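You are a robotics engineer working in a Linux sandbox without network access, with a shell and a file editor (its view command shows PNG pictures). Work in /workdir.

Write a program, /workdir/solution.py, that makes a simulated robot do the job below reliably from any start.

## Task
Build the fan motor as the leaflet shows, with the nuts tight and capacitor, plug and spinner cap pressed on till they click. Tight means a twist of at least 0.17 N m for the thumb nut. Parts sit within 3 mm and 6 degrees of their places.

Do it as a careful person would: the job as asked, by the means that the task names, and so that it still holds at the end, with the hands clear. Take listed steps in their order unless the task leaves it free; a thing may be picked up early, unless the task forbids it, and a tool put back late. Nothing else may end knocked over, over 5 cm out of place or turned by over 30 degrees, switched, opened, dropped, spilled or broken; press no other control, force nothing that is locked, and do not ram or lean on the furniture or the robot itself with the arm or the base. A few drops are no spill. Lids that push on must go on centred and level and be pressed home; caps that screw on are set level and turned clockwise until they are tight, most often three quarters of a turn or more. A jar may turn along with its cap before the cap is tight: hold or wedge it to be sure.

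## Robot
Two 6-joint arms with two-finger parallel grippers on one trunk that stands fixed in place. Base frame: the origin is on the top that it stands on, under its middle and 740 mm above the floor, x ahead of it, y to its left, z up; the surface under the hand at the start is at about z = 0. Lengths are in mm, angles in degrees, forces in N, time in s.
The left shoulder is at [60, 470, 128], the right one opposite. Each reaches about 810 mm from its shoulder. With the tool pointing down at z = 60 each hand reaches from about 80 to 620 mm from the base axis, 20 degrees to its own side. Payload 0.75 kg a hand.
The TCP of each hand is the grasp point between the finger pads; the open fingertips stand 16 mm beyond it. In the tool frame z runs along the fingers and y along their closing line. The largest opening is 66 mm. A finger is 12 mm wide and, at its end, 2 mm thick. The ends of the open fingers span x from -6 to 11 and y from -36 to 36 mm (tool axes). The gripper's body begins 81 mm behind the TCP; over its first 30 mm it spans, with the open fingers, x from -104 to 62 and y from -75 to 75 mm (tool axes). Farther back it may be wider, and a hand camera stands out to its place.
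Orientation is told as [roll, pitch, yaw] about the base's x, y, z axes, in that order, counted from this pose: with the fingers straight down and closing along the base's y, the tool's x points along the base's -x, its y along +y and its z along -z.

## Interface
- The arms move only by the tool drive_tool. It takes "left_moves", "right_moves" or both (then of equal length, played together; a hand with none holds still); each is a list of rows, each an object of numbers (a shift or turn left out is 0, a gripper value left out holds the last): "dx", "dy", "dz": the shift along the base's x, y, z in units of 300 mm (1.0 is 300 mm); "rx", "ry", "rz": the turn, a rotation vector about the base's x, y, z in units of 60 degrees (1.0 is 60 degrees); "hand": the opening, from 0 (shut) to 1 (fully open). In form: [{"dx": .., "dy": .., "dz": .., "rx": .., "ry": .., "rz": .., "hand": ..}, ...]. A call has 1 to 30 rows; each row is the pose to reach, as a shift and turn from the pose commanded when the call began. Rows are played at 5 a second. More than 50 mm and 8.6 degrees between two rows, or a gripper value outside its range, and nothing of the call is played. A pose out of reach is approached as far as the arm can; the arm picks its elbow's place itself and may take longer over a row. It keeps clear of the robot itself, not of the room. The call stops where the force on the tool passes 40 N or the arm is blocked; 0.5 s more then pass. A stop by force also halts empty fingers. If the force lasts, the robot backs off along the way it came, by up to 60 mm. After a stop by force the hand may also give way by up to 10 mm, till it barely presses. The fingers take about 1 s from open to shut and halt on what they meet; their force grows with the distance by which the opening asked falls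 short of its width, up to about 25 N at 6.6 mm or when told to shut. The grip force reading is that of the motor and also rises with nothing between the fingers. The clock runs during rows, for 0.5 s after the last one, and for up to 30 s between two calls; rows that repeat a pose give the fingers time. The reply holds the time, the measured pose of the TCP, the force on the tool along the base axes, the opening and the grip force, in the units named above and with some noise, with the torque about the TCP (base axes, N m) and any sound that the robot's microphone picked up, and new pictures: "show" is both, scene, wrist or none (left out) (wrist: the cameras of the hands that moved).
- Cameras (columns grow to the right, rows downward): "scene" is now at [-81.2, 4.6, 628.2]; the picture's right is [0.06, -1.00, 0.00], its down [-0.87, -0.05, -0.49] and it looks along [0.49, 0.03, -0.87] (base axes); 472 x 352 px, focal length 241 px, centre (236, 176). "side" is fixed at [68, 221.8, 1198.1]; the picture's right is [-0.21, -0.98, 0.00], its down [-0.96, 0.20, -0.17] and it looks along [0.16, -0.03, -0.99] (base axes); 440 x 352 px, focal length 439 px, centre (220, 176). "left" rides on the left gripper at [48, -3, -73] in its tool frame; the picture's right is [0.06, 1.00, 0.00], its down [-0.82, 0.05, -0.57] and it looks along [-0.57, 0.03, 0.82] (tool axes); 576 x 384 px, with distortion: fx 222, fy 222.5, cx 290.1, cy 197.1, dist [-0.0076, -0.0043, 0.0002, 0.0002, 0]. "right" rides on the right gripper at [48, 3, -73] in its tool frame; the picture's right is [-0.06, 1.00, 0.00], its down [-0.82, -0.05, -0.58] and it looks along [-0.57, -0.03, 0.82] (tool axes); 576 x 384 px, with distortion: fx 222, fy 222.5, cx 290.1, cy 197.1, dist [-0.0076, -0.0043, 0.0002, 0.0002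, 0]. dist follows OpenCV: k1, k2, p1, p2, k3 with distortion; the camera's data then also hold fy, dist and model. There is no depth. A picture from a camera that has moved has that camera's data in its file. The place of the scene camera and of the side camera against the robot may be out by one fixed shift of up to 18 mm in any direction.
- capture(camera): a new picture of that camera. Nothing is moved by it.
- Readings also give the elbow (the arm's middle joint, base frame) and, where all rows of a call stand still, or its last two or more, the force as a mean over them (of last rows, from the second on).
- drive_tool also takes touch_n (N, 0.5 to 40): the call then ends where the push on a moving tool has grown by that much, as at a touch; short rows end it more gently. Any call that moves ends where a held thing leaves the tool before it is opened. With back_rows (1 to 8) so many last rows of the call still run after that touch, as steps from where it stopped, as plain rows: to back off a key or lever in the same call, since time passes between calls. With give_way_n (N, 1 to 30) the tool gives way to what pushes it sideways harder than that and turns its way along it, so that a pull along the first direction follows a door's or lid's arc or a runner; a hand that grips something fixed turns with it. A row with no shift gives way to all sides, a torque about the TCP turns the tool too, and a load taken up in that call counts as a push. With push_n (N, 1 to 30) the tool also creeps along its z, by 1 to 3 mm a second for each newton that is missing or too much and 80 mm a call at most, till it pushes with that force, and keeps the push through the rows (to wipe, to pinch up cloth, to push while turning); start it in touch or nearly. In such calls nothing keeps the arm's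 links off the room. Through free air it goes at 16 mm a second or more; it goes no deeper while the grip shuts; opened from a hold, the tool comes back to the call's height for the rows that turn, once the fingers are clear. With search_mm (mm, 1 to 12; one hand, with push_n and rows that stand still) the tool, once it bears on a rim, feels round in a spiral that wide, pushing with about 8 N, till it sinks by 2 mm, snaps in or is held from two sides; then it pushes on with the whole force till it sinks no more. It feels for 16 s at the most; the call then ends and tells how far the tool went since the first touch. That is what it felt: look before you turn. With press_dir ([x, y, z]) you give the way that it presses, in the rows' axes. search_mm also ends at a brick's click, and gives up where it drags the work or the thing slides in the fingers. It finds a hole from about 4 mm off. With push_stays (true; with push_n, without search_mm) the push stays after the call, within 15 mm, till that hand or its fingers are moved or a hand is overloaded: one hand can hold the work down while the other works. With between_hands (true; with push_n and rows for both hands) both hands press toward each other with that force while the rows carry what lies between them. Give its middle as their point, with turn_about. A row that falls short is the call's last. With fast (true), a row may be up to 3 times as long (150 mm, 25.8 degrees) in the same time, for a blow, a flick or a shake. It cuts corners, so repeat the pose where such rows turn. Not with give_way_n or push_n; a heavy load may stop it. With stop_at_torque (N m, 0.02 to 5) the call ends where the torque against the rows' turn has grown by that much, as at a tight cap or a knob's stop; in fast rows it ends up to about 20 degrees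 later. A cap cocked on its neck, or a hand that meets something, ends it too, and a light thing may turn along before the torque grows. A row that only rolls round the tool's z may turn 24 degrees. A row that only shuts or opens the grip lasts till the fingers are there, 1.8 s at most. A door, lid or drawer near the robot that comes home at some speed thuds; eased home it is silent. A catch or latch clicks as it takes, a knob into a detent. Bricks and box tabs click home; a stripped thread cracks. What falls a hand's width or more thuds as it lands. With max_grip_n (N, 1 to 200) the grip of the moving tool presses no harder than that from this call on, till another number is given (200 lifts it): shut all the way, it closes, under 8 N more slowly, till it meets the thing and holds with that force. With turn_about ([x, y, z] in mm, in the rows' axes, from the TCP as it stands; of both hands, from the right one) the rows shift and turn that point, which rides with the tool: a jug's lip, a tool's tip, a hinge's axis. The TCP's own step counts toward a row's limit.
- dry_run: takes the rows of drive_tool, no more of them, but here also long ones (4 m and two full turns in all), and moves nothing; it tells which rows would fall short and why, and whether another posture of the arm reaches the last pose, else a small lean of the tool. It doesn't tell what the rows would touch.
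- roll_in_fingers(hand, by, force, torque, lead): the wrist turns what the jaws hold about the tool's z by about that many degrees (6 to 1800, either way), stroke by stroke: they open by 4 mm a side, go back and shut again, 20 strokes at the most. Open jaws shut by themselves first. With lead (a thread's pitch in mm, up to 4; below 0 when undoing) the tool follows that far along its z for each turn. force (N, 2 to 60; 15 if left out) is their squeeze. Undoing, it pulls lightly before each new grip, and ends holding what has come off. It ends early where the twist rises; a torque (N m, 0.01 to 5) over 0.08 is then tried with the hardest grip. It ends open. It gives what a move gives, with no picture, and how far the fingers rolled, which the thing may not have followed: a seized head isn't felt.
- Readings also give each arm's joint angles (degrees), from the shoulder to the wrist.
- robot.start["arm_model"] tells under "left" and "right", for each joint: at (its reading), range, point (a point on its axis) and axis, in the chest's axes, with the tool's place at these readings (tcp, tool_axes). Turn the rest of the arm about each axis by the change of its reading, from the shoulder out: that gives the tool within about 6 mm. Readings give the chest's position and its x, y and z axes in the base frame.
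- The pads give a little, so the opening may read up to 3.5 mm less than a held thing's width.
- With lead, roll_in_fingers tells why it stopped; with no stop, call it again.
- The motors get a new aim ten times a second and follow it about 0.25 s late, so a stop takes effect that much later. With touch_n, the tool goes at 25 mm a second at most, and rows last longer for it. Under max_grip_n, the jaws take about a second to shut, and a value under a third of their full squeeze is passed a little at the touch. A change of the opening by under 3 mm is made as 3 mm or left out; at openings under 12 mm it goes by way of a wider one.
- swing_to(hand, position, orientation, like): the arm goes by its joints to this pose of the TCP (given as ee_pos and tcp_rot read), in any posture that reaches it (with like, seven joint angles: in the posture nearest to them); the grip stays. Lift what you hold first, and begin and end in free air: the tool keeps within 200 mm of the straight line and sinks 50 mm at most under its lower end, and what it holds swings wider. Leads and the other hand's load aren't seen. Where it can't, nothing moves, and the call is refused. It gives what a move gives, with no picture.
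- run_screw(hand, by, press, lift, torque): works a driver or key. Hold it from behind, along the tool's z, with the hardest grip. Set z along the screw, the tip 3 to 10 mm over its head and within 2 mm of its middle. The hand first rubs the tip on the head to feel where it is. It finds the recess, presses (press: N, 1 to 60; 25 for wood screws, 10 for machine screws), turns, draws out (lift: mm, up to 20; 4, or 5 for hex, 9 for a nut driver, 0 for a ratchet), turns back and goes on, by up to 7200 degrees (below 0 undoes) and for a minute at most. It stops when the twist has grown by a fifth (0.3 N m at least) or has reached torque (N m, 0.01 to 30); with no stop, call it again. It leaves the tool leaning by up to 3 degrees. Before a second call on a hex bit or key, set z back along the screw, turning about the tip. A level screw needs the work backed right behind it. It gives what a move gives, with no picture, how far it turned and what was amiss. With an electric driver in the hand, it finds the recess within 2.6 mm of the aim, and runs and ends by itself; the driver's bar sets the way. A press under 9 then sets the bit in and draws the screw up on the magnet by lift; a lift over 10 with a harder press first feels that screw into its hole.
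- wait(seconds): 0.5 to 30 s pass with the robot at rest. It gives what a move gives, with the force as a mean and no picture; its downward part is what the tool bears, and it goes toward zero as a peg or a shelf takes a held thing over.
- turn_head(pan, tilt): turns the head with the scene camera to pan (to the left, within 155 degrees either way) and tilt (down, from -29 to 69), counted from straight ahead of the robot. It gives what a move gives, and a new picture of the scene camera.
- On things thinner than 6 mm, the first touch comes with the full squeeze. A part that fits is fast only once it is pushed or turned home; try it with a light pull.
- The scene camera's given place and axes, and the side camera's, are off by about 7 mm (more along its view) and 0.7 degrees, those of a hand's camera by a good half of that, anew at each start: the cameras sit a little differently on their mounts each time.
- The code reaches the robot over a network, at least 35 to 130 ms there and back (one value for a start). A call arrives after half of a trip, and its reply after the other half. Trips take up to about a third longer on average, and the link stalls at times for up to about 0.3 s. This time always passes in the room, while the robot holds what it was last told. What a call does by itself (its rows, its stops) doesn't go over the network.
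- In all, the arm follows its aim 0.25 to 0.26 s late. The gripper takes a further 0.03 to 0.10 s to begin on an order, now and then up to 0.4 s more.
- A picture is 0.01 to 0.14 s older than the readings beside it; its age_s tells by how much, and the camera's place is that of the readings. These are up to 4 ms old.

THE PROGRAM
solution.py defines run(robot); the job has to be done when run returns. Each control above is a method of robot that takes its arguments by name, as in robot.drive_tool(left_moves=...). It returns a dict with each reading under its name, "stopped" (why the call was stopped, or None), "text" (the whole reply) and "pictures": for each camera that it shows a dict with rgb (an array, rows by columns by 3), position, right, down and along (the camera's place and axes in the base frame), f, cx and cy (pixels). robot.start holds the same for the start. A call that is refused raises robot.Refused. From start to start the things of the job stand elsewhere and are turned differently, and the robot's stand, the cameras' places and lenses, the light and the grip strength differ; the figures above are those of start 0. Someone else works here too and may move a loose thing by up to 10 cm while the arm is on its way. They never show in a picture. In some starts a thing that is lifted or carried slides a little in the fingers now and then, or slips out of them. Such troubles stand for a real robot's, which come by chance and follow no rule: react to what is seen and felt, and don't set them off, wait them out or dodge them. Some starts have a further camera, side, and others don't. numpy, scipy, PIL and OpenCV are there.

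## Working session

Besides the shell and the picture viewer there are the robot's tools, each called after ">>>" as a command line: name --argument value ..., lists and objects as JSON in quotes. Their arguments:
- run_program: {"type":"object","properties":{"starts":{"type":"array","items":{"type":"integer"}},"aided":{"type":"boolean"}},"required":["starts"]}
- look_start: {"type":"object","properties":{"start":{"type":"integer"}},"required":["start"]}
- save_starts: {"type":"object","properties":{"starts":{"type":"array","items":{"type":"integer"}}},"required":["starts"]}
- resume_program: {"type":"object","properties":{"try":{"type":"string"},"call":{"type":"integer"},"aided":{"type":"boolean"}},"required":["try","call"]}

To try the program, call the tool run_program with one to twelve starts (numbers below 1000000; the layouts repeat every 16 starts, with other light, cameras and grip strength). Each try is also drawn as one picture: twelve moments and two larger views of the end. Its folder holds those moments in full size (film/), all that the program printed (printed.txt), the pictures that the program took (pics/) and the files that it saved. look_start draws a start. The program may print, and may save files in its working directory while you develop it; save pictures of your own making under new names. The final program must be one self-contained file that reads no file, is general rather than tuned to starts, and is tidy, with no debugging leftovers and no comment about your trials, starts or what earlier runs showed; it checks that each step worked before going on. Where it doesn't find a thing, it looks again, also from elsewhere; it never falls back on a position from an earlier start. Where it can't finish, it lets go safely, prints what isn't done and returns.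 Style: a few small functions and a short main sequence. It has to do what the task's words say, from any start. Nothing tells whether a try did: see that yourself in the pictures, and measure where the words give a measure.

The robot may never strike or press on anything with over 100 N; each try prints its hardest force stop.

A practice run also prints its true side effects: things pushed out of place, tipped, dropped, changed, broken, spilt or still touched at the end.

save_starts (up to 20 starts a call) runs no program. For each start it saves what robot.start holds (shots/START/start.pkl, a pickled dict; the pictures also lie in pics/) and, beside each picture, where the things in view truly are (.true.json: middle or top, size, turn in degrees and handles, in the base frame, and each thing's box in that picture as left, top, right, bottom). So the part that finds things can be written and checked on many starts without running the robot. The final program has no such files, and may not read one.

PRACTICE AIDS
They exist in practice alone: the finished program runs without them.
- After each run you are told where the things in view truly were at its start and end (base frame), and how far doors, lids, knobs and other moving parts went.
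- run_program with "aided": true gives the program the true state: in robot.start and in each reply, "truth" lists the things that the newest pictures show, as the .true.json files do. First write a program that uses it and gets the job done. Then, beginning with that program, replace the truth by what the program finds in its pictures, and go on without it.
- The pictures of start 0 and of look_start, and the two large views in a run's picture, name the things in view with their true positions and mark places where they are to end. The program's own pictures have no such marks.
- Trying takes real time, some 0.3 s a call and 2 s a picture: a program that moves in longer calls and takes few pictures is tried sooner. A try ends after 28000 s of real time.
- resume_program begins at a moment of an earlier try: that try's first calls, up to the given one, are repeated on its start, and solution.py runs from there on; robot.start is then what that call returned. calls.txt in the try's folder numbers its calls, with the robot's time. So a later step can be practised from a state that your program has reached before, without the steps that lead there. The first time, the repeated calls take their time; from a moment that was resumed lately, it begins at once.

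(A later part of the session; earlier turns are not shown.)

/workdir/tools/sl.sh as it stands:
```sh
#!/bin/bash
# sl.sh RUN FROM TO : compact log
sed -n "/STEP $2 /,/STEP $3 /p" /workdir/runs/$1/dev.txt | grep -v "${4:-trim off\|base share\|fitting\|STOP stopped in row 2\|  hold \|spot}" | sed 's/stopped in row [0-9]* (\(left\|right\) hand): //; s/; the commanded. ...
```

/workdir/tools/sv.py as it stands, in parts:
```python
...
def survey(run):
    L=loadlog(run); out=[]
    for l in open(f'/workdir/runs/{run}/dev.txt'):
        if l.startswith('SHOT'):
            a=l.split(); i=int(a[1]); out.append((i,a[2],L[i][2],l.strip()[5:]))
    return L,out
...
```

```bash
cd /workdir; cat > tools/ins.sh <<'E'
#!/bin/bash
# ins.sh RUN [width] : insertion lines only
grep 'STEP\|over rim\|dipped\|lowered\|sought\|wiggle\|RESULT\|spoil\|MISHAP\|UNFIN\|CRASH\|pressed\|rolled' /workdir/runs/$1/dev.txt | sed "s/  */ /g; s/\[ /[/g; s/head pan.*//; s/'stopped': None, //; s/the left tool went since the first touch/went/; s/stopped in row 2 (left hand): //g; s/; the commanded pose is now the measured one//g; s/it sank and bears again, or is held from two sides/SANK/g" | cut -c1-${2:-200}
E
chmod +x tools/ins.sh; for r in 012_start2 012_start10 012_start12; do echo == $r; tools/ins.sh $r | sed '/STEP 0 /,$d'; done; echo; tools/ins.sh 012_start9 | sed -n '/STEP 9/,$p'
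```

```text
== 012_start2
[78 338s] STEP 14 plug cpu 76
[78 338s] UNFINISHED the hand has no room to take the plug
[78 338s] STEP 15 capacitor cpu 77
[128 478s] over rim 8.5 [-0.35 0.17 8.95 -0.61 -1.02 0.48] push -1.2
[130 481s] dipped True [-1.82 2.37 8.76 -0.2 -0.82 0.56] push -1.7
[131 494s] sought [0.78 0.86 1.02 -0.99 -1.14 -0.72] push 0.3 {'stopped': 'SANK', 'went': [-0.1, 0.6, -6.3]} SANK
[133 497s] pressed 14 [0.6 0.73 1.94 -0.78 -0.53 -0.27] push 3.0 None
[135 500s] pressed 22 [0.87 0.68 -1.35 -0.46 -0.44 -0.08] push 18.8 snap
[137 503s] RESULT capacitor True tight q 0.63 [0.61 -0.24 -0.25 -0.64 0.27 0.83] free q 0.68 [-0.47 -0.7 -0.85 -2.28 2.51 2.39] TRUE [18.7 -72.6 -1.1] tilt 0
== 012_start10
[83 363s] STEP 14 plug cpu 77
[83 363s] UNFINISHED the hand has no room to take the plug
[83 363s] STEP 15 capacitor cpu 77
[139 538s] spoiled by [-0.66 1.35]
[144 543s] over rim 8.5 [1.61 -3.48 11.86 0.16 -0.46 0.15] push 0.3
[146 546s] dipped False [1.13 -2.87 6.86 0.66 -0.16 0.26] push 4.5
[148 548s] lowered True [0.67 -2.98 8.57 0.46 -0.06 0.17] push -1.4
[149 564s] sought [0.46 -0.33 -0.44 0.2 0.33 -0.24] push 2.7 {'stopped': 'SANK', 'went': [-1.0, 5.2, -6.4]} SANK
[151 567s] pressed 14 [0.61 -0.25 -3.12 -0.22 -0.26 -0.29] push 12.4 snap
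[153 571s] RESULT capacitor True tight q 0.67 [0.26 -0.44 -0.11 -0.4 -0.17 -0.03] free q 0.67 [0.64 -1.21 -0.9 -2.69 -1.02 -0.19] TRUE [-84.2 -1.9 -13.1] tilt 0
== 012_start12
[82 351s] STEP 15 capacitor cpu 81
[82 351s] UNFINISHED the hand has no room to take the capacitor
[82 351s] STEP 14 plug cpu 81
[134 495s] MISHAP the plug could not be brought within reach
[184 593s] MISHAP the plug could not be brought within reach
[236 693s] MISHAP the plug could not be brought within reach

[108 430s] STEP 9 end shield cpu 78
[118 454s] spoiled by [-1.47 -0.31]
[121 459s] over rim 41.9 [0.25 -0.28 44.38 -0.43 -0.25 -0.07] push -1.2
[123 462s] dipped False [1.21 0.04 35.9 0.47 0.14 -0.15] push -0.8
[125 465s] lowered True [1.19 0.09 0.2 -0. 0.1 -0.03] push -3.2
[127 468s] RESULT end shield True tight q 0.89 [0.07 -0.44 0.31 0.22 -0.29 0.04] free q 0.89 [0.07 -0.43 0.33 0.23 -0.28 0.04] TRUE [-1.4 2.4 -0.6] tilt 0
[127 468s] STEP 10 thumb nut cpu 81
[142 508s] MISHAP the thumb nut is no longer where it was
[192 623s] MISHAP the thumb nut could not be brought within reach
[241 718s] MISHAP the thumb nut could not be brought within reach
[241 718s] STEP 11 thumb nut cpu 133
[288 810s] MISHAP the thumb nut could not be brought within reach
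[332 899s] MISHAP the thumb nut could not be brought within reach
[385 995s] MISHAP the thumb nut could not be brought within reach
```

```bash
cd /workdir; sed -n '/STEP 15 /,/over rim/p' runs/012_start10/dev.txt | tail -12 | sed 's/  */ /g; s/\[ /[/g' | cut -c1-200; echo; tools/sl.sh 012_start12 14 0 'trim off\|base share\|hold\|spot\|at grip\|gripped' 170 | head -32; echo;  tools/sl.sh 012_start9 10 11 'trim off\|base share\|hold\|at grip\|gripped' 170 | head -40
```

```text
[133 523s] trim off [-0.6 -0.76 5.14] tilt [0.03 -0.07 0.28] lead [0.01 -1.35 -0.03 -0.04 0.12 0.01] push -2.6
[134 524s] trim off [-1.32 1.16 -1.88] tilt [1.04 0.2 0.27] lead [0.05 -1.03 -0.22 -0.17 0.29 0.05] push -0.4
[135 525s] at grip [-1.27 -1.45 0.14 1.04 -0.1 0.26] push 0.1
[136 527s] gripped gap 37.0 (width 38.0) force 23.3
[137 528s] hold capacitor gap 37.0 len 616 [0.38 0.32 0.37 0.31 0.26] [-0.15 0.36 1.73 -0.26 1.8 0.07] TRUE [48.1 -90.1 -36.7] tilt 0
[139 538s] hold capacitor gap 37.0 len 613 [0.39 0.34 0.38 0.3 0.26] [-0.29 -0.37 0.26 1.65 -0.33 0.87] TRUE [-85. -3.4 -37.4] tilt 0
[139 538s] base share 0.37 len 2775 [-0.24 -0.06 0.19 0.09 0.04 -0.01]
[139 538s] spoiled by [-0.66 1.35]
[141 540s] trim off [0.58 1.83 -0.59] tilt [-0.06 0.18 0.16] lead [-0.43 0.85 0.89 0.37 -0.43 -0.14] push 1.2
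[142 541s] trim off [-0.99 0.19 -2.33] tilt [-0.65 0.39 0.06] lead [0.02 -0.12 0.55 -0.13 -0.01 -0.19] push -2.5
[143 542s] trim off [-1.34 2.29 -1.47] tilt [-0.35 0.38 -0.04] lead [-0.01 1.06 0.26 0.19 0.24 -0.07] push 0.2
[144 543s] over rim 8.5 [1.61 -3.48 11.86 0.16 -0.46 0.15] push 0.3

[82 351s] STEP 14 plug cpu 81
[82 351s] fitting 0.10120712850704569 0.0 24.0 0.8
[82 351s] plan plug [210.23 105.15 5.36] move left cost 11.7 lean 98 width 24 tool tilt 8 [inf 11.69 12.54]
[86 398s] refit plug q 0.98 [0.55 0.55] [0.01 0.54 0.1 -0.01 -0.05 0.09]
[91 405s] put plug cost [6.45] at [92.05 114. 5.8 ] axis [1. -0. 0.]
[96 419s] down [1.34 -0.53 -0.97 -0.21 -0.18 0.19] push 4.1
[98 422s] refit plug q 1.00 [0.58 0.58] [0.45 0.72 0.08 -0.03 0. 1.06]
[98 422s] plan plug [111.78 114.53 5.88] move left cost 8.8 lean 90 width 24 tool tilt 0 [inf 8.82 10.4 ]
[99 428s] refit plug q 0.96 [0.56 0.56] [0.1 0.2 -0.15 -0.05 -0.01 -0.01]
[105 436s] put plug cost [5.77] at [92.05 108. 5.8 ] axis [1. -0. 0.]
[109 444s] down [0.22 0.36 -0.76 -0.02 0.08 -0.04] push 1.9
[111 447s] refit plug q 1.02 [0.6 0.6] [0.67 0.62 -0.19 -0.06 -0.04 -1.11]
[111 447s] plan plug [110.89 108.64 5.62] move left cost 8.8 lean 90 width 24 tool tilt 0 [inf 8.77 10.15]
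[112 453s] refit plug q 0.94 [0.56 0.55] [-0.34 0.03 0.07 -0.04 -0.02 -0.01]
[116 459s] put plug cost [5.75] at [92.05 108. 5.8 ] axis [1. -0. 0.]
[120 468s] down [0.26 -1.4 -0.3 -0.24 0.05 0.33] push 1.8
[122 471s] refit plug q 1.02 [0.61 0.61] [0.39 0.88 -0.45 -0.08 -0.08 -0.48]
[122 471s] plan plug [110.64 107.33 5.38] move left cost 8.8 lean 90 width 24 tool tilt 0 [inf 8.78 10.1 ]
[123 476s] refit plug q 0.97 [0.56 0.56] [-0.21 0.15 0.24 -0.06 -0.01 -0.16]
[128 483s] put plug cost [5.77] at [92.05 108. 5.8 ] axis [1. -0. 0.]
[132 492s] down [0.39 -0.8 -0.24 -0.37 -0.19 0.18] push 2.3
[134 495s] refit plug q 1.05 [0.62 0.62] [0.17 1.36 -0.14 -0.02 0.07 -0.39]
[134 495s] MISHAP the plug could not be brought within reach
[134 495s] fitting 0.09743766427906692 0.0 11.6 0.3
[134 495s] plan plug [110.55 108.44 5.64] move left cost 8.8 lean 90 width 24 tool tilt 0 [inf 8.78 10.14]
[135 500s] refit plug q 0.97 [0.56 0.56] [0.04 -0.19 -0.11 -0.01 -0.08 -0.14]
[140 508s] put plug cost [5.77] at [92.05 108. 5.8 ] axis [1. -0. 0.]
[144 516s] down [0.57 -0.35 -0.71 -0.19 -0.15 -0.07] push 1.4
[146 520s] refit plug q 1.00 [0.58 0.58] [0.28 0.76 -0.05 -0.03 0.06 -0.78]
[146 520s] plan plug [110.84 108.17 5.73] move left cost 8.8 lean 90 width 24 tool tilt 0 [inf 8.77 10.13]
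[147 525s] refit plug q 0.98 [0.58 0.58] [0.09 -0.04 -0.18 -0.02 -0.02 -0.07]
[152 533s] put plug cost [5.74] at [92.05 108. 5.8 ] axis [1. -0. 0.]

[127 468s] STEP 10 thumb nut cpu 81
[127 468s] fitting 0.021066615049232365 0.0 23 0.4
[127 468s] plan thumb nut [292.96 -91.75 22.07] move left cost 11.4 lean 135 width 23 tool tilt 43 [inf inf 11.38 11.88 inf inf]
[129 480s] refit thumb nut q 0.72 [0.23 0.36] [-4.34 -3.71 -1.82 0.11 -0.09 -0.72]
[130 482s] refit thumb nut q 0.70 [0.34 0.34] [-0.24 -0.39 -0.16 0.24 -0.12 1.14]
[134 488s] put thumb nut cost [7.48] at [169.68 230.35 11.5 ] axis [0.87 0.5 0. ]
[140 505s] down [0.38 -0.46 -7.89 -0.24 -0.08 -0.04] push 1.7
[142 508s] refit thumb nut q 0.38 [0.24 0.24] [-2.92 -0.32 -0.14 -0.01 0.07 -3.5 ]
[142 508s] MISHAP the thumb nut is no longer where it was
[145 522s] spot [174. 233.54] thumb nut q 0.81 ev 53 [175.41 232.83 11.25] tilt 90
[145 522s] fitting 0.09175268625748405 0.0 23 0.0
[145 522s] plan thumb nut [175.41 232.83 11.25] move left cost 4.6 lean 52 width 23 tool tilt 37 [inf inf inf inf 4.56]
[147 532s] refit thumb nut q 0.76 [0.47 0.39] [-0.72 0.09 0.06 0.34 -0.6 0.39]
[151 538s] put thumb nut cost [5.78] at [170.32 231.65 11.5 ] axis [-0.87 -0.5 0. ]
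[155 546s] down [0.42 0.18 -0.21 -0.12 -0.13 -0.19] push -0.1
[157 550s] refit thumb nut q 0.63 [0.32 0.36] [-1.16 -1.83 -0.24 0.14 -0.2 -1.81]
[157 550s] plan thumb nut [163.15 226.55 11.23] move left cost 4.4 lean 52 width 23 tool tilt 38 [inf inf inf inf 4.43 8.17]
[158 555s] refit thumb nut q 0.82 [0.5 0.5] [-0.42 -0.15 -0.02 0.29 -0.48 0.62]
[164 564s] put thumb nut cost [5.78] at [158.32 225.65 11.5 ] axis [-0.87 -0.5 0. ]
[168 571s] down [1.06 0.56 -0.68 -0.15 -0.14 -0.23] push -0.3
[170 574s] refit thumb nut q 0.61 [0.29 0.38] [-1.85 -1.5 -0.08 0.17 -0.3 -1.75]
[170 574s] plan thumb nut [151.1 221.25 11.37] move left cost 4.5 lean 52 width 23 tool tilt 38 [inf inf inf inf 4.47 7.9 ]
[171 580s] refit thumb nut q 0.83 [0.51 0.52] [-0.24 0.05 -0.08 0.25 -0.41 1.63]
[175 586s] put thumb nut cost [5.64] at [143.65 222.32 11.5 ] axis [-0.5 -0.87 0. ]
[179 595s] down [0.56 -0.62 -2.66 -0.28 -0.25 -0.2 ] push 1.2
[181 598s] refit thumb nut q 0.62 [0.28 0.35] [-0.96 -1.81 -0.18 0.13 -0.07 -0.68]
[181 598s] plan thumb nut [139.53 213.61 11.3 ] move left cost 4.6 lean 52 width 23 tool tilt 38 [inf inf inf inf 4.6 6.89]
[182 605s] refit thumb nut q 0.73 [0.42 0.47] [-0.22 -0.76 0.02 0.49 -0.24 2.32]
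[186 611s] put thumb nut cost [5.77] at [140.32 207.65 11.5 ] axis [-0.87 -0.5 0. ]
[190 620s] down [-0.68 1.11 -3.03 0.03 0.07 0.05] push -0.5
[192 623s] refit thumb nut q 0.67 [0.27 0.43] [-2.76 -2.09 -0.11 0.21 -0.34 0.34]
[192 623s] MISHAP the thumb nut could not be brought within reach
[192 623s] fitting 0.1291730462113788 0.0 23 0.0
[192 623s] plan thumb nut [130.58 202.99 11.34] move left cost 4.5 lean 52 width 23 tool tilt 38 [inf inf inf inf 4.45 7.75]
[193 628s] refit thumb nut q 0.78 [0.48 0.48] [0.16 0.45 0.11 0.27 -0.44 0.77]
[200 637s] put thumb nut cost [5.69] at [128.32 201.65 11.5 ] axis [-0.87 -0.5 0. ]
[204 645s] down [0.76 -0.71 -0.83 -0.52 -0.45 -0.15] push -0.4
[206 648s] refit thumb nut q 0.61 [0.32 0.36] [-1.93 -0.97 -0.23 0.16 -0.26 -0.08]
[206 648s] plan thumb nut [120.83 196.32 11.23] move left cost 4.5 lean 52 width 23 tool tilt 38 [inf inf inf inf 4.51 7.22]
[207 653s] refit thumb nut q 0.79 [0.48 0.48] [0.26 -0.59 0.11 0.27 -0.42 1.4 ]
```

```bash
cd /workdir; ls runs | tr '\n' ' '; echo; ls runs/*/cp_*survey* ; cat tools/q3.py tools/rp.py tools/dev.py; cat src/g_calibrate.py
```

```text
002_start0 003_start0 004_start0 004_start1 004_start2 004_start4 004_start5 004_start6 005_start0 005_start1 006_start0 006_start1 006_start2 006_start4 006_start5 006_start6 006_start7 006_start8 007_start0 007_start1 007_start10 007_start11 007_start12 007_start13 007_start14 007_start15 007_start2 007_start5 007_start7 007_start9 008_start0 008_start1 008_start13 008_start4 008_start6 008_start8 009_start0 009_start1 009_start4 009_start7 010_start0 011_start0 011_start1 011_start2 011_start6 011_start8 011_start9 012_start0 012_start1 012_start10 012_start12 012_start2 012_start6 012_start8 012_start9 
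runs/007_start0/cp_74_survey.z
runs/007_start1/cp_74_survey.z
runs/007_start10/cp_82_survey.z
runs/007_start11/cp_71_survey.z
runs/007_start13/cp_69_survey.z
runs/007_start14/cp_76_survey.z
runs/007_start15/cp_81_survey.z
runs/007_start2/cp_80_survey.z
runs/007_start5/cp_78_survey.z
runs/007_start7/cp_60_survey.z
runs/007_start9/cp_70_survey.z
runs/008_start0/cp_74_survey.z
runs/008_start1/cp_78_survey.z
runs/008_start13/cp_72_survey.z
runs/008_start4/cp_82_survey.z
runs/008_start6/cp_85_survey.z
runs/008_start8/cp_75_survey.z
runs/011_start0/cp_69_survey.z
runs/011_start1/cp_81_survey.z
runs/011_start2/cp_81_survey.z
runs/011_start6/cp_81_survey.z
runs/011_start8/cp_90_survey.z
runs/011_start9/cp_86_survey.z
runs/012_start0/cp_75_survey.z
runs/012_start1/cp_80_survey.z
runs/012_start10/cp_83_survey.z
runs/012_start12/cp_82_survey.z
runs/012_start2/cp_78_survey.z
runs/012_start6/cp_76_survey.z
runs/012_start8/cp_81_survey.z
runs/012_start9/cp_86_survey.z
from rp import *
import zlib
def cp(run,tag='survey'):
    f=glob.glob(f'/workdir/runs/{run}/cp_*_{tag}.z')[0]; return f,int(os.path.basename(f).split('_')[1])
def truth(st):
    T={}
    for f in glob.glob(f'/workdir/shots/{st%16}/pics/*.true.json'):
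        j=json.load(open(f)); 
        for t in (j if isinstance(j,list) else j.get('things',j.get('truth'))): T[(t['name'],tuple(np.round(t.get('centre',t.get('middle',t.get('top'))))))]=t
    return list(T.values())
def calviews(run,upto=None):
    f,n=cp(run); L,arms,V=logviews(run,upto or n); b,d=restored(Stub(L),[s.kind for s in STEPS],f)
    for a,c in zip(arms,b.arms): a.offsets,a.mount,a.white=c.offsets,c.mount,c.white
    for v in V: v.place(); v.table=v.table_colour(v.arm.white)
    return L,b,V
if __name__=='__main__':
    ims=[]
    for st in (0,1,4,13):
        L,b,V=calviews(f'008_start{st}'); t=[t for t in truth(st) if t['name']=='rotor'][0]; print(t)
        c=np.array(t.get('centre',t.get('middle'))); at=shift(*c-[0,0,71])
        for v in best_views(V,c,60,3): ims.append(draw(v,[(ROTOR,at)],2.6,150,masked=False))
    cv2.imwrite('/workdir/view/a.png',np.vstack([np.hstack(ims[i:i+4]) for i in (0,4,8)]))
# replays the pictures of a logged run as Views
from logs import *
def logviews(run,upto=999):
    L=loadlog(run); st=Stub(L); arms={h:Arm(st,h) for h in ('left','right')}; V=[]
    for n,(name,kw,o) in enumerate(L[1:upto+1],1):
        for h,a in arms.items():
            if h+'_ee_pos' in o: a.note(o)
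            if h in o['pictures'] and 'file' in o['pictures'][h]: v=View(a,withrgb(o['pictures'][h])); v.n=n; V.append(v)
    return L,(arms['left'],arms['right']),V
def whiten(arms,V):
    for a in arms:
        a.white=np.median([v.table for v in V[:17] if v.arm is a],axis=0)
    for v in V: v.table=v.table_colour(v.arm.white)
import os; os.environ['OPENBLAS_NUM_THREADS']='1'
import sys,pickle,json,glob,time
sys.path.insert(0,'/workdir/tools')
OFFLINE=True
for f in sorted(glob.glob('/workdir/src/*.py')): exec(compile(open(f).read(),f,'exec'))
exec(compile(open('/workdir/tools/devlog.py').read(),'devlog.py','exec'))
from mont import mont
np.set_printoptions(precision=2,suppress=True,linewidth=200)
cv2.setNumThreads(1)
DEG=np.array([1,1,1,57.2958,57.2958,57.2958])
def draw(view,items,scale=2,crop=None,gain=1.3,colours=((0,255,0),(255,0,255),(0,255,255),(255,255,0)),others=(),centre=None,masked=True,labels=None):
    im=cv2.resize(cv2.convertScaleAbs(view.image[...,::-1],alpha=gain),None,fx=scale,fy=scale,interpolation=cv2.INTER_CUBIC); U=[]
    for k,(s,a) in enumerate(items):
        idx=view.outline(s,a,[o for j,o in enumerate(items) if j!=k]+list(others),masked)[0]; uv=(view.project(apply(a,s.points[idx]))+0.5)*scale-0.5; U.append(uv)
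        for u,v in uv: cv2.circle(im,(int(u*16),int(v*16)),int(4*scale**.7),colours[k%len(colours)],-1,cv2.LINE_AA,4)
    if crop:
        U=U[0]; c=(view.project(centre)*scale if centre is not None else (U.min(0)+U.max(0))/2 if len(U) else np.array([288,192])*scale); w=int(crop*scale)
        im=cv2.getRectSubPix(im,(w,w),(float(round(c[0]))+.5*(w%2==0),float(round(c[1]))+.5*(w%2==0)))
    im=np.ascontiguousarray(im[::-1,::-1])
    for (s,a),l in zip(items,labels or []):
        u,v=view.project(apply(a,s.middle))*scale; cv2.putText(im,l,(int(im.shape[1]-u)+8,int(im.shape[0]-v)-8),cv2.FONT_HERSHEY_SIMPLEX,.42,(255,255,255),1)
    return im
def dimfit(make,D,free,sights,spreads=(2,2,1.5,1.5,1,1,.8,.8),spacing=1.5,prior=None,dsig=1.0,masked=True):
    # sights: list of [views, pose, others]
    D=dict(D); D0=dict(D); n=len(free); prior=stiffness(20,10) if prior is None else prior; A0=[s[1] for s in sights]
    for sg in spreads:
        sol=Solid(make(D),spacing); dP=[]
        for k in free:
            for e in (1e-4,-1e-4):
                P=Solid(make({**D,k:D[k]+e}),spacing).points
                if len(P)==len(sol.points): break
            dP.append((P-sol.points)/e)
        N=n+6*len(sights); H=np.zeros((N,N)); b=np.zeros(N); H[:n,:n]=np.eye(n)/dsig**2; b[:n]=[(D0[k]-D[k])/dsig**2 for k in free]; st=[]
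        for v,(views,at,others) in enumerate(sights):
            s=slice(n+6*v,n+6*v+6); H[s,s]+=prior; b[s]+=prior@difference(A0[v],at); cols=np.r_[0:n,n+6*v:n+6*v+6]
            for view in views:
                idx,paints=view.outline(sol,at,others,masked)
                if len(idx)==0: continue
                P=apply(at,sol.points[idx]); uv,nn,ln=view.lines(P,sol.tangents[idx]@at[:3,:3].T); off,w=view.match(uv,nn,paints,sg)
                Q=apply(inverse(view.at),P); m=nn*view.lens[0,0]/Q[:,2:]; g=np.c_[m,-(m*Q[:,:2]).sum(1)/Q[:,2]]@view.at[:3,:3].T
                J=np.c_[np.array([np.sum(g*(d[idx]@at[:3,:3].T),1) for d in dP]).T.reshape(len(idx),n),g,np.cross(P-at[:3,3],g)]; ww=w*ln.clip(0,3)/3/sg**2
                H[np.ix_(cols,cols)]+=J.T@(J*ww[:,None]); b[cols]+=J.T@(ww*off); st.append((w.mean(),np.sqrt((w*off**2).sum()/w.sum())))
        x=np.linalg.solve(H,b)
        for i,k in enumerate(free): D[k]+=x[i]
        for v in range(len(sights)): sights[v][1]=nudged(sights[v][1],x[n+6*v:n+6*v+6])
    sd=np.sqrt(np.diag(np.linalg.inv(H)))[:n]
    print(', '.join(f"{k}={D[k]:.2f}"+(f"(?{s:.1f})" if s>0.2 else '') for k,s in zip(free,sd)),'| w,rms',np.mean(st,0))
    return D


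# ---------------------------------------------------------------- calibration

class Calibration:
    """Finds the base and the board, and with them the offsets of the arms' joints and their cameras' true mounts."""
    PRIOR = np.r_[np.tile(np.r_[np.radians([1, 0.7, 0.7, 2, 2, 2]), 3, 3, 3, np.radians([0.3] * 3)], 2), 50, 50, 1, 50, 50, 1]

    def __init__(self, arms, views):
        self.arms, self.mounts = arms, [arm.mount for arm in arms]
        self.values, self.first, self.places, self.sightings = np.zeros(30), {}, {}, []
        own = [view for view in views if view.arm is arms[0]]
        spots = itertools.islice(Hints(own, [], (100, -50), (480, 420), 6).spots(('plate', 'grey'), 0, 85), 4)
        self.settle(BASE, find_fixed(BASE, own, [shift(*spot) @ QUARTERS for spot in spots], 35, 45), views)
        spots = itertools.islice(Hints(views, list(self.places.items()), (100, -400), (480, 420), 6).spots(('wood',), 0, 135), 3)
        beside = self.places[BASE] @ shift(y=-2 * BOARD.corners[:, 1].max())
        self.settle(BOARD, find_fixed(BOARD, views, [[beside]] + [shift(*spot) @ QUARTERS for spot in spots], 60, 30), views)

    def settle(self, kind, at, views):
        self.first[kind] = self.places[kind] = at
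        for arm in self.arms:
            self.sight(kind, [view for view in views if view.arm is arm])
        for view in views:
            view.place()

    def sight(self, kind, views):
        """Fits a fixed thing in each view that shows enough of it, the best view first."""
        def shown(view):
            return view.shows(apply(self.places[kind], kind.points)).mean()
        count = 0
        for view in sorted(views, key=lambda view: -shown(view) / np.linalg.norm((view.at - self.places[kind])[:3, 3])):
            view.place()
            at = self.places[kind]
            if shown(view) < 0.4:
                continue
            if count < 2:
                fitted = find_in(view, kind, np.array([shift(x, y) @ at for x in range(-30, 31, 6) for y in range(-30, 31, 6)]))
            else:
                fitted = fit(kind, [view], at, stiffness(10, 3), spreads=WIDE)
            if fitted.share > 0.3:
                count += 1
                self.add(view, kind, fitted)

    def add(self, view, kind, fitted):
        far = max(np.linalg.norm((view.at - fitted.at)[:3, 3]) / 300, 1) ** 2
        spread = np.linalg.inv(fitted.information + stiffness(50, 20)) + np.linalg.inv(stiffness(0.4 * far, 0.15 * far))
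        self.sightings.append((view.arm, view.read, kind, inverse(view.at) @ fitted.at, np.linalg.inv(spread)))
        for tolerance in (300, 20):
            self.adjust(tolerance)

    def adjust(self, tolerance):
        """One step toward the values that explain all sightings; those off by more than the tolerance count less."""
        matrix, vector = np.diag(self.PRIOR ** -2), -self.values / self.PRIOR ** 2
        for arm, read, kind, seen, weight in self.sightings:
            tool, points, axes = arm.chain(read + arm.offsets)
            camera, own, thing = tool @ arm.mount, 12 * self.arms.index(arm), 24 + 3 * (kind is BOARD)
            off, at, slopes = difference(self.places[kind], camera @ seen), (camera @ seen)[:3, 3], np.zeros((6, 30))
            slopes[:, own:own + 6], slopes[:3, own + 6:own + 9] = twist(points, axes, at), tool[:3, :3]
            slopes[:, own + 9:own + 12] = twist(camera[:3, 3], tool[:3, :3].T, at)
            slopes[[0, 1, 5], range(thing, thing + 3)] = -1
            weighted = slopes.T @ weight / (1 + off @ weight @ off / tolerance)
            matrix, vector = matrix + weighted @ slopes, vector + weighted @ off
        self.values += np.linalg.solve(matrix, vector)
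        for arm, mount, values in zip(self.arms, self.mounts, self.values[:24].reshape(2, 12)):
            arm.offsets, arm.mount = np.degrees(values[:6]), nudged(mount, values[6:])
            arm.note(arm.reply)
        for (kind, first), (x, y, yaw) in zip(self.first.items(), self.values[24:].reshape(2, 3)):
            self.places[kind] = nudged(first, np.array([x, y, 0, 0, 0, yaw]))
```

```bash
cd /workdir; cat src/b_solid.py; cat tools/fake.py tools/dry.py
```

```text
# ---------------------------------------------------------------- solid models

# Lightness, blueness and purpleness against the table's colour (see View.colours), then how widely each varies.
COLOURS = {
    'table': (-0.05, -0.01, 0.0, 0.35, 0.045, 0.022),
    'wood': (0.16, 0.03, 0.01, 0.25, 0.04, 0.022),
    'grey': (0.18, 0.24, 0.0, 0.33, 0.05, 0.022),
    'steel': (-0.06, 0.2, 0.01, 0.4, 0.1, 0.022),
    'plate': (-0.27, 0.4, 0.0, 0.33, 0.06, 0.025),
    'white': (0.43, 0.22, 0.0, 0.29, 0.07, 0.022),
    'black': (-0.7, 0.22, 0.02, 0.46, 0.08, 0.027),
    'iron': (-0.55, 0.1, 0.02, 0.4, 0.1, 0.027),
    'brass': (-0.3, -0.49, -0.2, 0.55, 0.23, 0.08),
    'yellow': (-0.05, -0.56, -0.33, 0.45, 0.19, 0.1),
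    'red': (-0.25, -0.27, 0.59, 0.46, 0.12, 0.14),
    'copper': (-0.6, -0.69, 0.32, 0.4, 0.21, 0.12),
    'blue': (-0.1, 0.77, -0.2, 0.3, 0.1, 0.12),
}
PAINT = {name: number for number, name in enumerate(COLOURS)}
DIRECTIONS = spread_directions(140)
SKETCH = 64
RANDOM = np.random.default_rng(0)


def loft(loops, paint):
    """A skin over closed loops of equal length (anticlockwise, from below outward and up), with a paint per band."""
    loops = np.array(loops, float)
    return [(loops, [paint] * (len(loops) - 1) if isinstance(paint, str) else paint)]


def ring(radius, z, n=24):
    a = 2 * np.pi * (np.arange(n) + 0.5) / n
    return np.c_[np.c_[np.cos(a), np.sin(a)] * radius / np.cos(np.pi / n), np.full(n, z)]


def lathe(profile, paint, n=24):
    return loft([ring(r, z, n) for r, z in profile], paint)


def tube(inner, outer, z0, z1, paint, n=24):
    return lathe([(inner, z0), (outer, z0), (outer, z1), (inner, z1)] + ([(inner, z0)] if inner else []), paint, n)


def wall(inner, outer, z0, z1, paint):
    """An upright wall between two outlines."""
    return loft([np.c_[o, np.full(len(o), z)] for o, z in
                 ((inner, z0), (outer, z0), (outer, z1), (inner, z1), (inner, z0))], paint)


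def prism(outline, z0, z1, paint):
    middle = np.tile(np.mean(outline, axis=0), (len(outline), 1))
    return wall(middle, outline, z0, z1, paint)


def strip(outer, inner, z0, z1, paint):
    """An upright wall between two open lines that run anticlockwise."""
    loops = np.array([((*i, z0), (*i, z1), (*o, z1), (*o, z0)) for o, i in zip(outer, inner)], float)
    return loft([0 * loops[0] + loops[0].mean(axis=0), *loops, 0 * loops[-1] + loops[-1].mean(axis=0)], paint)


def rectangle(x0, x1, y0, y1):
    return np.array([(x0, y0), (x1, y0), (x1, y1), (x0, y1)], float)


def box(x0, x1, y0, y1, z0, z1, paint):
    return prism(rectangle(x0, x1, y0, y1), z0, z1, paint)


def placed(skins, *poses):
    return [(apply(p, loops), paints) for p in poses for loops, paints in skins]


def cast(points, triangles, camera):
    """For the ray from a camera to each point: the point's distance over that of the first triangle met (0 if
    there is none), and which triangle that is."""
    ratio, which = np.zeros(len(points)), np.zeros(len(points), int)
    rays, corners = apply(inverse(camera), points), apply(inverse(camera), triangles)
    if not len(corners) or not len(points):
        return ratio, which
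    spots, flat = rays[:, :2] / rays[:, 2:].clip(1), corners[..., :2] / corners[..., 2:].clip(1)
    low, high = flat.min(axis=1), flat.max(axis=1)
    a, b, c = corners.transpose(1, 0, 2)
    weights = np.stack([np.cross(b, c), np.cross(c, a), np.cross(a, b)])
    weights /= np.sum(weights[0] * a, axis=1)[:, None]
    count = int(np.sqrt(len(points) / 70)) + 1
    for column in np.array_split(np.argsort(spots[:, 0]), count):
        for tile in np.array_split(column[np.argsort(spots[column, 1])], count):
            near = np.flatnonzero(np.all((high >= spots[tile].min(axis=0)) & (low <= spots[tile].max(axis=0)), axis=1))
            if len(near):
                share = weights[:, near] @ rays[tile].T
                met = share.sum(axis=0) * (share.min(axis=0) > -1e-6)
                ratio[tile], which[tile] = met.max(axis=0), near[met.argmax(axis=0)]
    return ratio, which


def hidden(points, triangles, camera):
    return (cast(points, triangles, camera)[0] - 1) * np.linalg.norm(points - camera[:3, 3], axis=1) > 0.6


class Solid:
    """The painted triangles of a thing, and points along its edges, about so many mm apart."""

    def __init__(self, skins, spacing=1.5):
        triangles, edges, paints = [], [], []
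        for loops, names in skins:
            a, d = loops[:-1], loops[1:]
            b, c = np.roll(a, -1, axis=1), np.roll(d, -1, axis=1)
            paint = np.repeat([[PAINT[name]] for name in names], loops.shape[1], axis=1)
            triangles += [np.stack(t, axis=2).reshape(-1, 3, 3) for t in ((a, b, c), (a, c, d))]
            paints += [paint.ravel()] * 2
            face = np.dstack([unit(np.cross(c - a, d - b)), paint])
            edges.append(np.dstack([d, a, face, np.roll(face, 1, axis=1)]).reshape(-1, 14))
            first = 0 if np.allclose(loops[0], loops[-1]) else 1
            edges.append(np.dstack([a, b, face, np.roll(face, 1, axis=0)])[first:].reshape(-1, 14))
        triangles = np.concatenate(triangles)
        areas = np.cross(triangles[:, 1] - triangles[:, 0], triangles[:, 2] - triangles[:, 0]) / 2
        real = np.linalg.norm(areas, axis=1) > 1e-3
        self.triangles, self.areas, self.paints = triangles[real], areas[real], np.concatenate(paints)[real]
        self.corners = np.unique(self.triangles.reshape(-1, 3).round(3), axis=0)
        self.middle = (self.corners.min(axis=0) + self.corners.max(axis=0)) / 2
        self.radius = np.linalg.norm(self.corners - self.middle, axis=1).max()
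        self.sample_edges(np.concatenate(edges), spacing)
        self.sketches = {}

    def sample_edges(self, edges, spacing):
        """Each edge is given as its two ends, then the normal and paint of the face to its left and to its right."""
        length = np.linalg.norm(edges[:, 3:6] - edges[:, :3], axis=1)
        bend = np.sum(edges[:, 6:9] * edges[:, 10:13], axis=1)
        repainted = edges[:, 9] != edges[:, 13]
        faced = np.minimum(np.abs(edges[:, 6:9]).sum(1), np.abs(edges[:, 10:13]).sum(1)) > 0.5
        counts = np.rint(length / spacing).clip(1).astype(int) * ((length > 0.2) & faced & ((bend < 0.9995) | repainted))
        which = np.repeat(np.arange(len(edges)), counts)
        along = np.concatenate([(np.arange(n) + 0.5) / n for n in counts if n])[:, None]
        edges = edges[which]
        self.points = edges[:, :3] * (1 - along) + edges[:, 3:6] * along
        self.tangents = (edges[:, 3:6] - edges[:, :3]) / counts[which, None]
        self.sides = np.stack([edges[:, 6:9], edges[:, 10:13]], axis=1)
        self.side_paints = edges[:, [9, 13]].astype(int)
        self.sharp = ((bend < 0.8) | repainted)[which]

    def front(self, at, eye):
        """Which triangles face the eye when the solid lies at this pose."""
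        return np.sum(self.areas * (apply(inverse(at), eye) - self.triangles[:, 0]), axis=1) > 1e-3

    def facing(self, at, eye):
        return apply(at, self.triangles[self.front(at, eye)])

    def outline(self, at, camera, others=()):
        """The edge points that make lines in a camera's picture, and the paints to their left and right (-1 for
        whatever lies behind). Others are pairs of solid and pose that may hide it."""
        eye = camera[:3, 3]
        front = np.einsum('nij,nj->ni', self.sides, apply(inverse(at), eye) - self.points) > 0
        index = np.flatnonzero((front[:, 0] != front[:, 1]) | (self.sharp & front[:, 0]))
        cover = np.concatenate([solid.facing(where, eye) for solid, where in [(self, at), *others]])
        index = index[~hidden(apply(at, self.points[index]), cover, camera)]
        return index, np.where(front, self.side_paints, -1)[index]

    def scatter(self, weights, count):
        """Points on the triangles, as many on each as its weight asks, and the triangle of each."""
        which = evenly(weights, count)
        return np.einsum('ni,nij->nj', RANDOM.dirichlet([1, 1, 1], count), self.triangles[which]), which

    def sketch(self, direction):
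        """What shows from one of the DIRECTIONS: points on edges, their tangents, points on faces, the paints of
        these, then the length of the edges and the area of the faces."""
        if direction not in self.sketches:
            toward = DIRECTIONS[direction]
            camera = aimed(self.middle + toward * (150 + self.radius), self.middle)
            index, paints = self.outline(np.eye(4), camera)
            lengths = np.linalg.norm(np.cross(self.tangents[index], toward), axis=1)
            lengths *= np.where(paints[:, 0] == paints[:, 1], 0.5, 1)
            index = index[evenly(lengths, SKETCH)]
            areas = (self.areas @ toward).clip(0)
            spots, which = self.scatter(areas, 3 * SKETCH)
            seen = ~hidden(spots, self.facing(np.eye(4), camera[:3, 3]), camera)
            kept = evenly(seen, SKETCH)
            self.sketches[direction] = (np.float32([self.points[index], self.tangents[index], spots[kept]]),
                                        self.paints[which[kept]], (lengths.sum(), areas.sum() * seen.mean()))
        return self.sketches[direction]


def evenly(weights, count):
    """So many indices, each about as often as its weight asks."""
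    total = np.cumsum(weights)
    return np.searchsorted(total, (np.arange(count) + 0.5) / count * total[-1])
# kinematic stand-in with a crude renderer, for catching programming errors
from dev import *
class Refused(Exception): pass
TO_RGB=np.linalg.inv(TO_COLOUR); WOOD=np.log(np.array([140,112,80.])+10)@TO_COLOUR
def render(cam,things,tool,gap):
    K=lens(444,580.7,394.7); im=np.zeros((768,1152,3),np.uint8); im[:]=[140,112,80]
    yy,xx=np.mgrid[0:768,0:1152].astype(np.float32); zb=np.zeros((768,1152),np.float32)
    fingers=[(Solid(loft(c.reshape(-1,4,3)[::s],'black'),100),tool) for c in finger_corners(gap) for s in (1,-1)]
    for s,at in things+fingers:
        f=s.front(at,cam[:3,3]); T=apply(inverse(cam)@at,s.triangles[f]); n=unit(s.areas[f]@at[:3,:3].T)
        col=(np.exp((WOOD+PAINT_MEANS[s.paints[f]]+np.outer(n@[-.25,.15,.45]-.3,[1,0,0]))@TO_RGB)-10).clip(0,255)
        for t,c in zip(T,col):
            if t[:,2].min()<3: continue
            p=t@K.T; p=p[:,:2]/p[:,2:]; x0,y0=np.floor(p.min(0)).clip(0,2000).astype(int); x1,y1=np.ceil(p.max(0)).clip(0,2000).astype(int)+1
            if x0>=1152 or y0>=768: continue
            try: W=np.linalg.inv(np.c_[p,np.ones(3)].T).astype(np.float32)
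            except np.linalg.LinAlgError: continue
            X_,Y_=xx[y0:y1,x0:x1],yy[y0:y1,x0:x1]; w=[a*X_+b*Y_+c_ for a,b,c_ in W]; d=sum(wi/z for wi,z in zip(w,t[:,2])); m=(w[0]>=0)&(w[1]>=0)&(w[2]>=0)&(d>zb[y0:y1,x0:x1])
            zb[y0:y1,x0:x1][m]=d[m]; im[y0:y1,x0:x1][m]=c
    return cv2.resize(im,(576,384),interpolation=cv2.INTER_AREA)
class Fake:
    Refused=Refused
    def __init__(s,start=0,things=(),G=None):
        s.start=pickle.load(open(f'/workdir/shots/{start}/start.pkl','rb')); s.o=dict(s.start); s.t=0; s.n=0; s.pics=0; s.things=[list(t) for t in things]; s.held={}
        s.c={h:read_pose(s.start,h) for h in ('left','right')}; s.arms={h:Arm(s,h) for h in s.c}
    def picture(s,h):
        cam=s.c[h]@s.arms[h].mount; s.pics+=1
        return {h:dict(rgb=render(cam,[tuple(t) for t in s.things],s.c[h],s.o[h+'_finger_gap']),position=cam[:3,3],right=cam[:3,0],down=cam[:3,1],along=cam[:3,2],f=222,cx=290.1,cy=197.1)}
    def out(s,show=None):
        s.n+=1
        for h,c in s.c.items():
            s.o[h+'_ee_pos']=c[:3,3].tolist(); s.o[h+'_tcp_rot']=Rotation.from_matrix((c@FINGERS_DOWN)[:3,:3]).as_euler('xyz',degrees=True).tolist()
        s.o['time_s']=s.t; s.o['stopped']=None; s.o['pictures']=s.picture(show) if show else {}; return dict(s.o)
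    def grip(s,h,gap):
        if gap<1 and h not in s.held:
            tip=apply(s.c[h],[3,0,13]); t=min(s.things[2:],key=lambda t:np.linalg.norm(apply(t[1],t[0].points)-tip,axis=1).min())
            q=apply(inverse(s.c[h])@t[1],t[0].points); q=q[(abs(q[:,0]-3)<15)&(abs(q[:,2]-8)<14)&(abs(q[:,1])<25)]
            if len(q): s.held[h]=(t,inverse(s.c[h])@t[1],np.ptp(q[:,1]))
        elif gap>=1: s.held.pop(h,None)
        s.o[h+'_finger_gap']=s.held[h][2]-1 if h in s.held else gap
    def drive_tool(s,show=None,**kw):
        for h in s.c:
            rows=kw.get(h+'_moves')
            if rows is None: continue
            assert 1<=len(rows)<=30; last=c0=s.c[h]; moved=h
            for r in rows:
                p=nudged(c0,np.array([r.get(k,0) for k in ('dx','dy','dz','rx','ry','rz')])*np.repeat([300,np.pi/3],3)); d=difference(p,last); last=s.c[h]=p
                assert np.linalg.norm(d[:3])<=50 and np.degrees(np.linalg.norm(d[3:]))<=8.6,d
                q,ok=s.arms[h].solve(p)
                if ok<-3: print('call',s.n,h,'out of reach',p[:3,3],q)
                if h in s.held: s.held[h][0][1]=p@s.held[h][1]
                if 'hand' in r: s.grip(h,66*r['hand'])
            s.t+=len(rows)*.2+.5
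        return s.out(moved if show=='wrist' else None)
    def capture(s,camera): return dict(pictures=s.picture(camera))
    def __getattr__(s,name): return lambda **k:s.out()
from fake import *
import dev
st=int(sys.argv[2]) if len(sys.argv)>2 else 0
K=dev._kinds(); B,P=pickle.load(open('/workdir/view/cal1.pkl','rb'))[st][1]
things=[(BASE,B),(BOARD,P)]+[(K[n],at) for n,at,q,ok in pickle.load(open(f'/workdir/view/gt{st}.pkl','rb'))]
things.append((Solid(box(0,4,-210,210,0,300,'white'),50),B@shift(175)@turn(Y,15)))
os.makedirs(f'/tmp/dry{st}',exist_ok=True); src=open(sys.argv[1]).read(); os.chdir(f'/tmp/dry{st}'); dev._LOG=open('dev.txt','w'); exec(compile(src,sys.argv[1],'exec'),vars(dev)); r=Fake(st,things)
if os.environ.get('PROF'):
    import cProfile,pstats; pr=cProfile.Profile(); pr.runcall(dev.run,r); pstats.Stats(pr).sort_stats('cumtime').print_stats(40)
else: dev.run(r)
print('calls',r.n,'pics',r.pics,'t',r.t)
```

```bash
cd /workdir; cat tools/sv.py | head -40; cat tools/logs.py; python3 - <<'E'
import pickle,zlib,glob,numpy as np
np.set_printoptions(precision=0,suppress=True)
for f in sorted(glob.glob('runs/012*/cp_*survey.z')+glob.glob('runs/007_start1[1345]/cp_*survey.z')+glob.glob('runs/007_start[57]/cp_*survey.z')+glob.glob('runs/008_start4/cp_*survey.z')):
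    d=pickle.loads(zlib.decompress(open(f,'rb').read()))
    print(f.split('/')[1], 'base',d['fixed']['base'][:2,3], len(d['loose']), [(p[0][:4],p[1][:3,3].round().tolist(),round(float(np.degrees(np.arccos(p[1][2,2].clip(-1,1))))),round(float(p[2]),2)) for p in d['loose'] if p[0] in('plug','capacitor','spinner cap')])
E
```

```text
from logs import *
def survey(run):
    L=loadlog(run); out=[]
    for l in open(f'/workdir/runs/{run}/dev.txt'):
        if l.startswith('SHOT'):
            a=l.split(); i=int(a[1]); out.append((i,a[2],L[i][2],l.strip()[5:]))
    return L,out
def views(run):
    L,S=survey(run); arms={h:Arm(Stub(L),h) for h in ('left','right')}; V=[]
    for i,h,o,t in S:
        arms[h].note(o); V.append(View(arms[h],withrgb(o['pictures'][h])))
    for h,a in arms.items():
        a.white=np.median([v.table for v in V if v.arm is a],axis=0)
    for v in V: v.table=v.table_colour(v.arm.white)
    return arms,V
if __name__=='__main__':
    L,S=survey(sys.argv[1]); idx=[int(i) for i in sys.argv[2:]]
    mont([cv2.imread(S[i][2]['pictures'][S[i][1]]['file'])[::-1,::-1] for i in idx],'view/m.png',3,1,labels=[f'{i}: '+S[i][3] for i in idx])
def calibrated(st):
    arms,V=views(f'006_start{st}'); C,B=pickle.load(open('/workdir/view/cal1.pkl','rb'))[st]
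    for h,a in arms.items(): a.mount0=a.mount; a.offsets,a.mount=C[h]
    for v in V: v.place()
    return arms,V,B
def ortho(V,x0,x1,y0,y1,z,px=1):
    g=np.mgrid[x1:x0:-px,y1:y0:-px,z:z+1].transpose(1,2,3,0)[:,:,0]*1.0; S=0; W=1e-9
    for v in V:
        uv=v.project(g); d=g-v.at[:3,3]; r=np.linalg.norm(d,axis=2); w=(v.sample(uv,v.free)*(-d[...,2]/r)**30/(r/300)**6)[...,None]
        S=S+w*v.sample(uv); W=W+w
    im=np.uint8(np.clip(S/W*1.2,0,255))[...,::-1].copy()
    for x in range(int(np.ceil(x0/50)*50),x1,50): cv2.putText(im,str(x),(0,int((x1-x)/px)+4),0,.35,(0,255,0)); cv2.line(im,(22,int((x1-x)/px)),(30,int((x1-x)/px)),(0,255,0))
    for y in range(int(np.ceil(y0/50)*50),y1,50): cv2.putText(im,str(y),(int((y1-y)/px)-10,10),0,.35,(0,255,0)); cv2.line(im,(int((y1-y)/px),12),(int((y1-y)/px),20),(0,255,0))
    return im
def truth(st):
    T={}
    for f in glob.glob(f'/workdir/shots/{st}/pics/*.true.json'):
        for t in json.load(open(f))['things']: T[(t['name'],tuple(t['centre']))]=t
    return list(T.values())
from dev import *
def loadlog(run):
    f=open(f'/workdir/runs/{run}/log.pkl','rb'); L=[]
    while True:
        try: L.append(pickle.load(f))
        except (EOFError,pickle.UnpicklingError): break
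    for cam in ('left','right','scene','side'):
        fs=sorted(glob.glob(f'/workdir/runs/{run}/pics/*_{cam}.png'),key=lambda f:int(os.path.basename(f).split('_')[0]))
        ps=[l[2]['pictures'][cam] for l in L if cam in l[2]['pictures']]
        for p,f in zip(ps,fs): p['file']=f
    return L
def withrgb(p): return dict(p,rgb=np.ascontiguousarray(cv2.imread(p['file'])[...,::-1]))
def full(o): return dict(o,pictures={k:withrgb(p) for k,p in o['pictures'].items() if 'file' in p})
class Stub:
    def __init__(s,L): s.start=L[0][2]
007_start11 base [372. 182.] 18 [('capa', [359.0, 49.0, 18.0], 90, 0.85), ('plug', [459.0, -310.0, 5.0], 90, 0.91), ('spin', [251.0, 154.0, 23.0], 180, 0.95)]
007_start13 base [320. 130.] 19 [('capa', [166.0, -240.0, 5.0], 90, 0.93), ('plug', [457.0, 59.0, 5.0], 91, 1.0), ('spin', [282.0, 42.0, 6.0], 28, 0.95)]
007_start14 base [370.  78.] 19 [('capa', [304.0, -158.0, 21.0], 90, 0.88), ('plug', [371.0, -288.0, 17.0], 90, 1.07), ('spin', [319.0, -351.0, -0.0], 0, 1.11)]
007_start15 base [312. 234.] 19 [('capa', [225.0, 38.0, 19.0], 90, 0.97), ('plug', [221.0, -15.0, 16.0], 90, 1.01), ('spin', [355.0, 164.0, 11.0], 0, 0.97)]
007_start5 base [319. 229.] 17 [('capa', [436.0, 172.0, 6.0], 91, 0.84), ('plug', [113.0, 149.0, 5.0], 91, 0.86), ('spin', [272.0, -149.0, 12.0], 1, 0.93)]
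007_start7 base [316. 131.] 17 [('plug', [118.0, 81.0, 6.0], 91, 1.05), ('spin', [475.0, -296.0, -0.0], 0, 1.17), ('capa', [312.0, -28.0, 19.0], 91, 0.78)]
008_start4 base [313. 181.] 18 [('capa', [239.0, -190.0, 17.0], 91, 1.01), ('plug', [94.0, -122.0, 6.0], 91, 0.99), ('spin', [583.0, -68.0, 13.0], 50, 0.56)]
012_start0 base [319. 128.] 18 [('capa', [124.0, -165.0, 5.0], 91, 1.01), ('plug', [232.0, -270.0, 20.0], 126, 1.17), ('spin', [373.0, -255.0, 25.0], 90, 0.79)]
012_start1 base [323. 134.] 19 [('capa', [385.0, -313.0, 7.0], 90, 0.93), ('plug', [133.0, 48.0, 5.0], 90, 1.02), ('spin', [297.0, -242.0, 11.0], 0, 0.94)]
012_start10 base [320. 125.] 18 [('capa', [163.0, -187.0, 14.0], 92, 0.77), ('plug', [532.0, -137.0, 5.0], 90, 0.96), ('spin', [222.0, -266.0, 6.0], 30, 1.03)]
012_start12 base [319. 125.] 19 [('plug', [197.0, 93.0, 5.0], 90, 0.95), ('spin', [279.0, -208.0, 11.0], 0, 0.87), ('capa', [-2.0, -17.0, 8.0], 90, 0.6)]
012_start2 base [267.  79.] 18 [('plug', [386.0, -9.0, 5.0], 90, 1.09), ('spin', [443.0, -173.0, 0.0], 0, 1.24), ('capa', [142.0, -217.0, 13.0], 88, 0.76)]
012_start6 base [319. 130.] 18 [('plug', [208.0, 20.0, 6.0], 90, 1.09), ('capa', [211.0, -190.0, 18.0], 90, 0.87), ('spin', [140.0, 95.0, 0.0], 0, 1.06)]
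012_start8 base [370. 181.] 19 [('capa', [486.0, -256.0, 8.0], 90, 0.92), ('plug', [428.0, -87.0, 17.0], 90, 0.94), ('spin', [274.0, -214.0, 12.0], 0, 1.06)]
012_start9 base [319. 128.] 19 [('capa', [208.0, -185.0, 20.0], 90, 1.0), ('spin', [270.0, 21.0, 13.0], 90, 1.16), ('plug', [388.0, 101.0, 15.0], 90, 1.03)]
```

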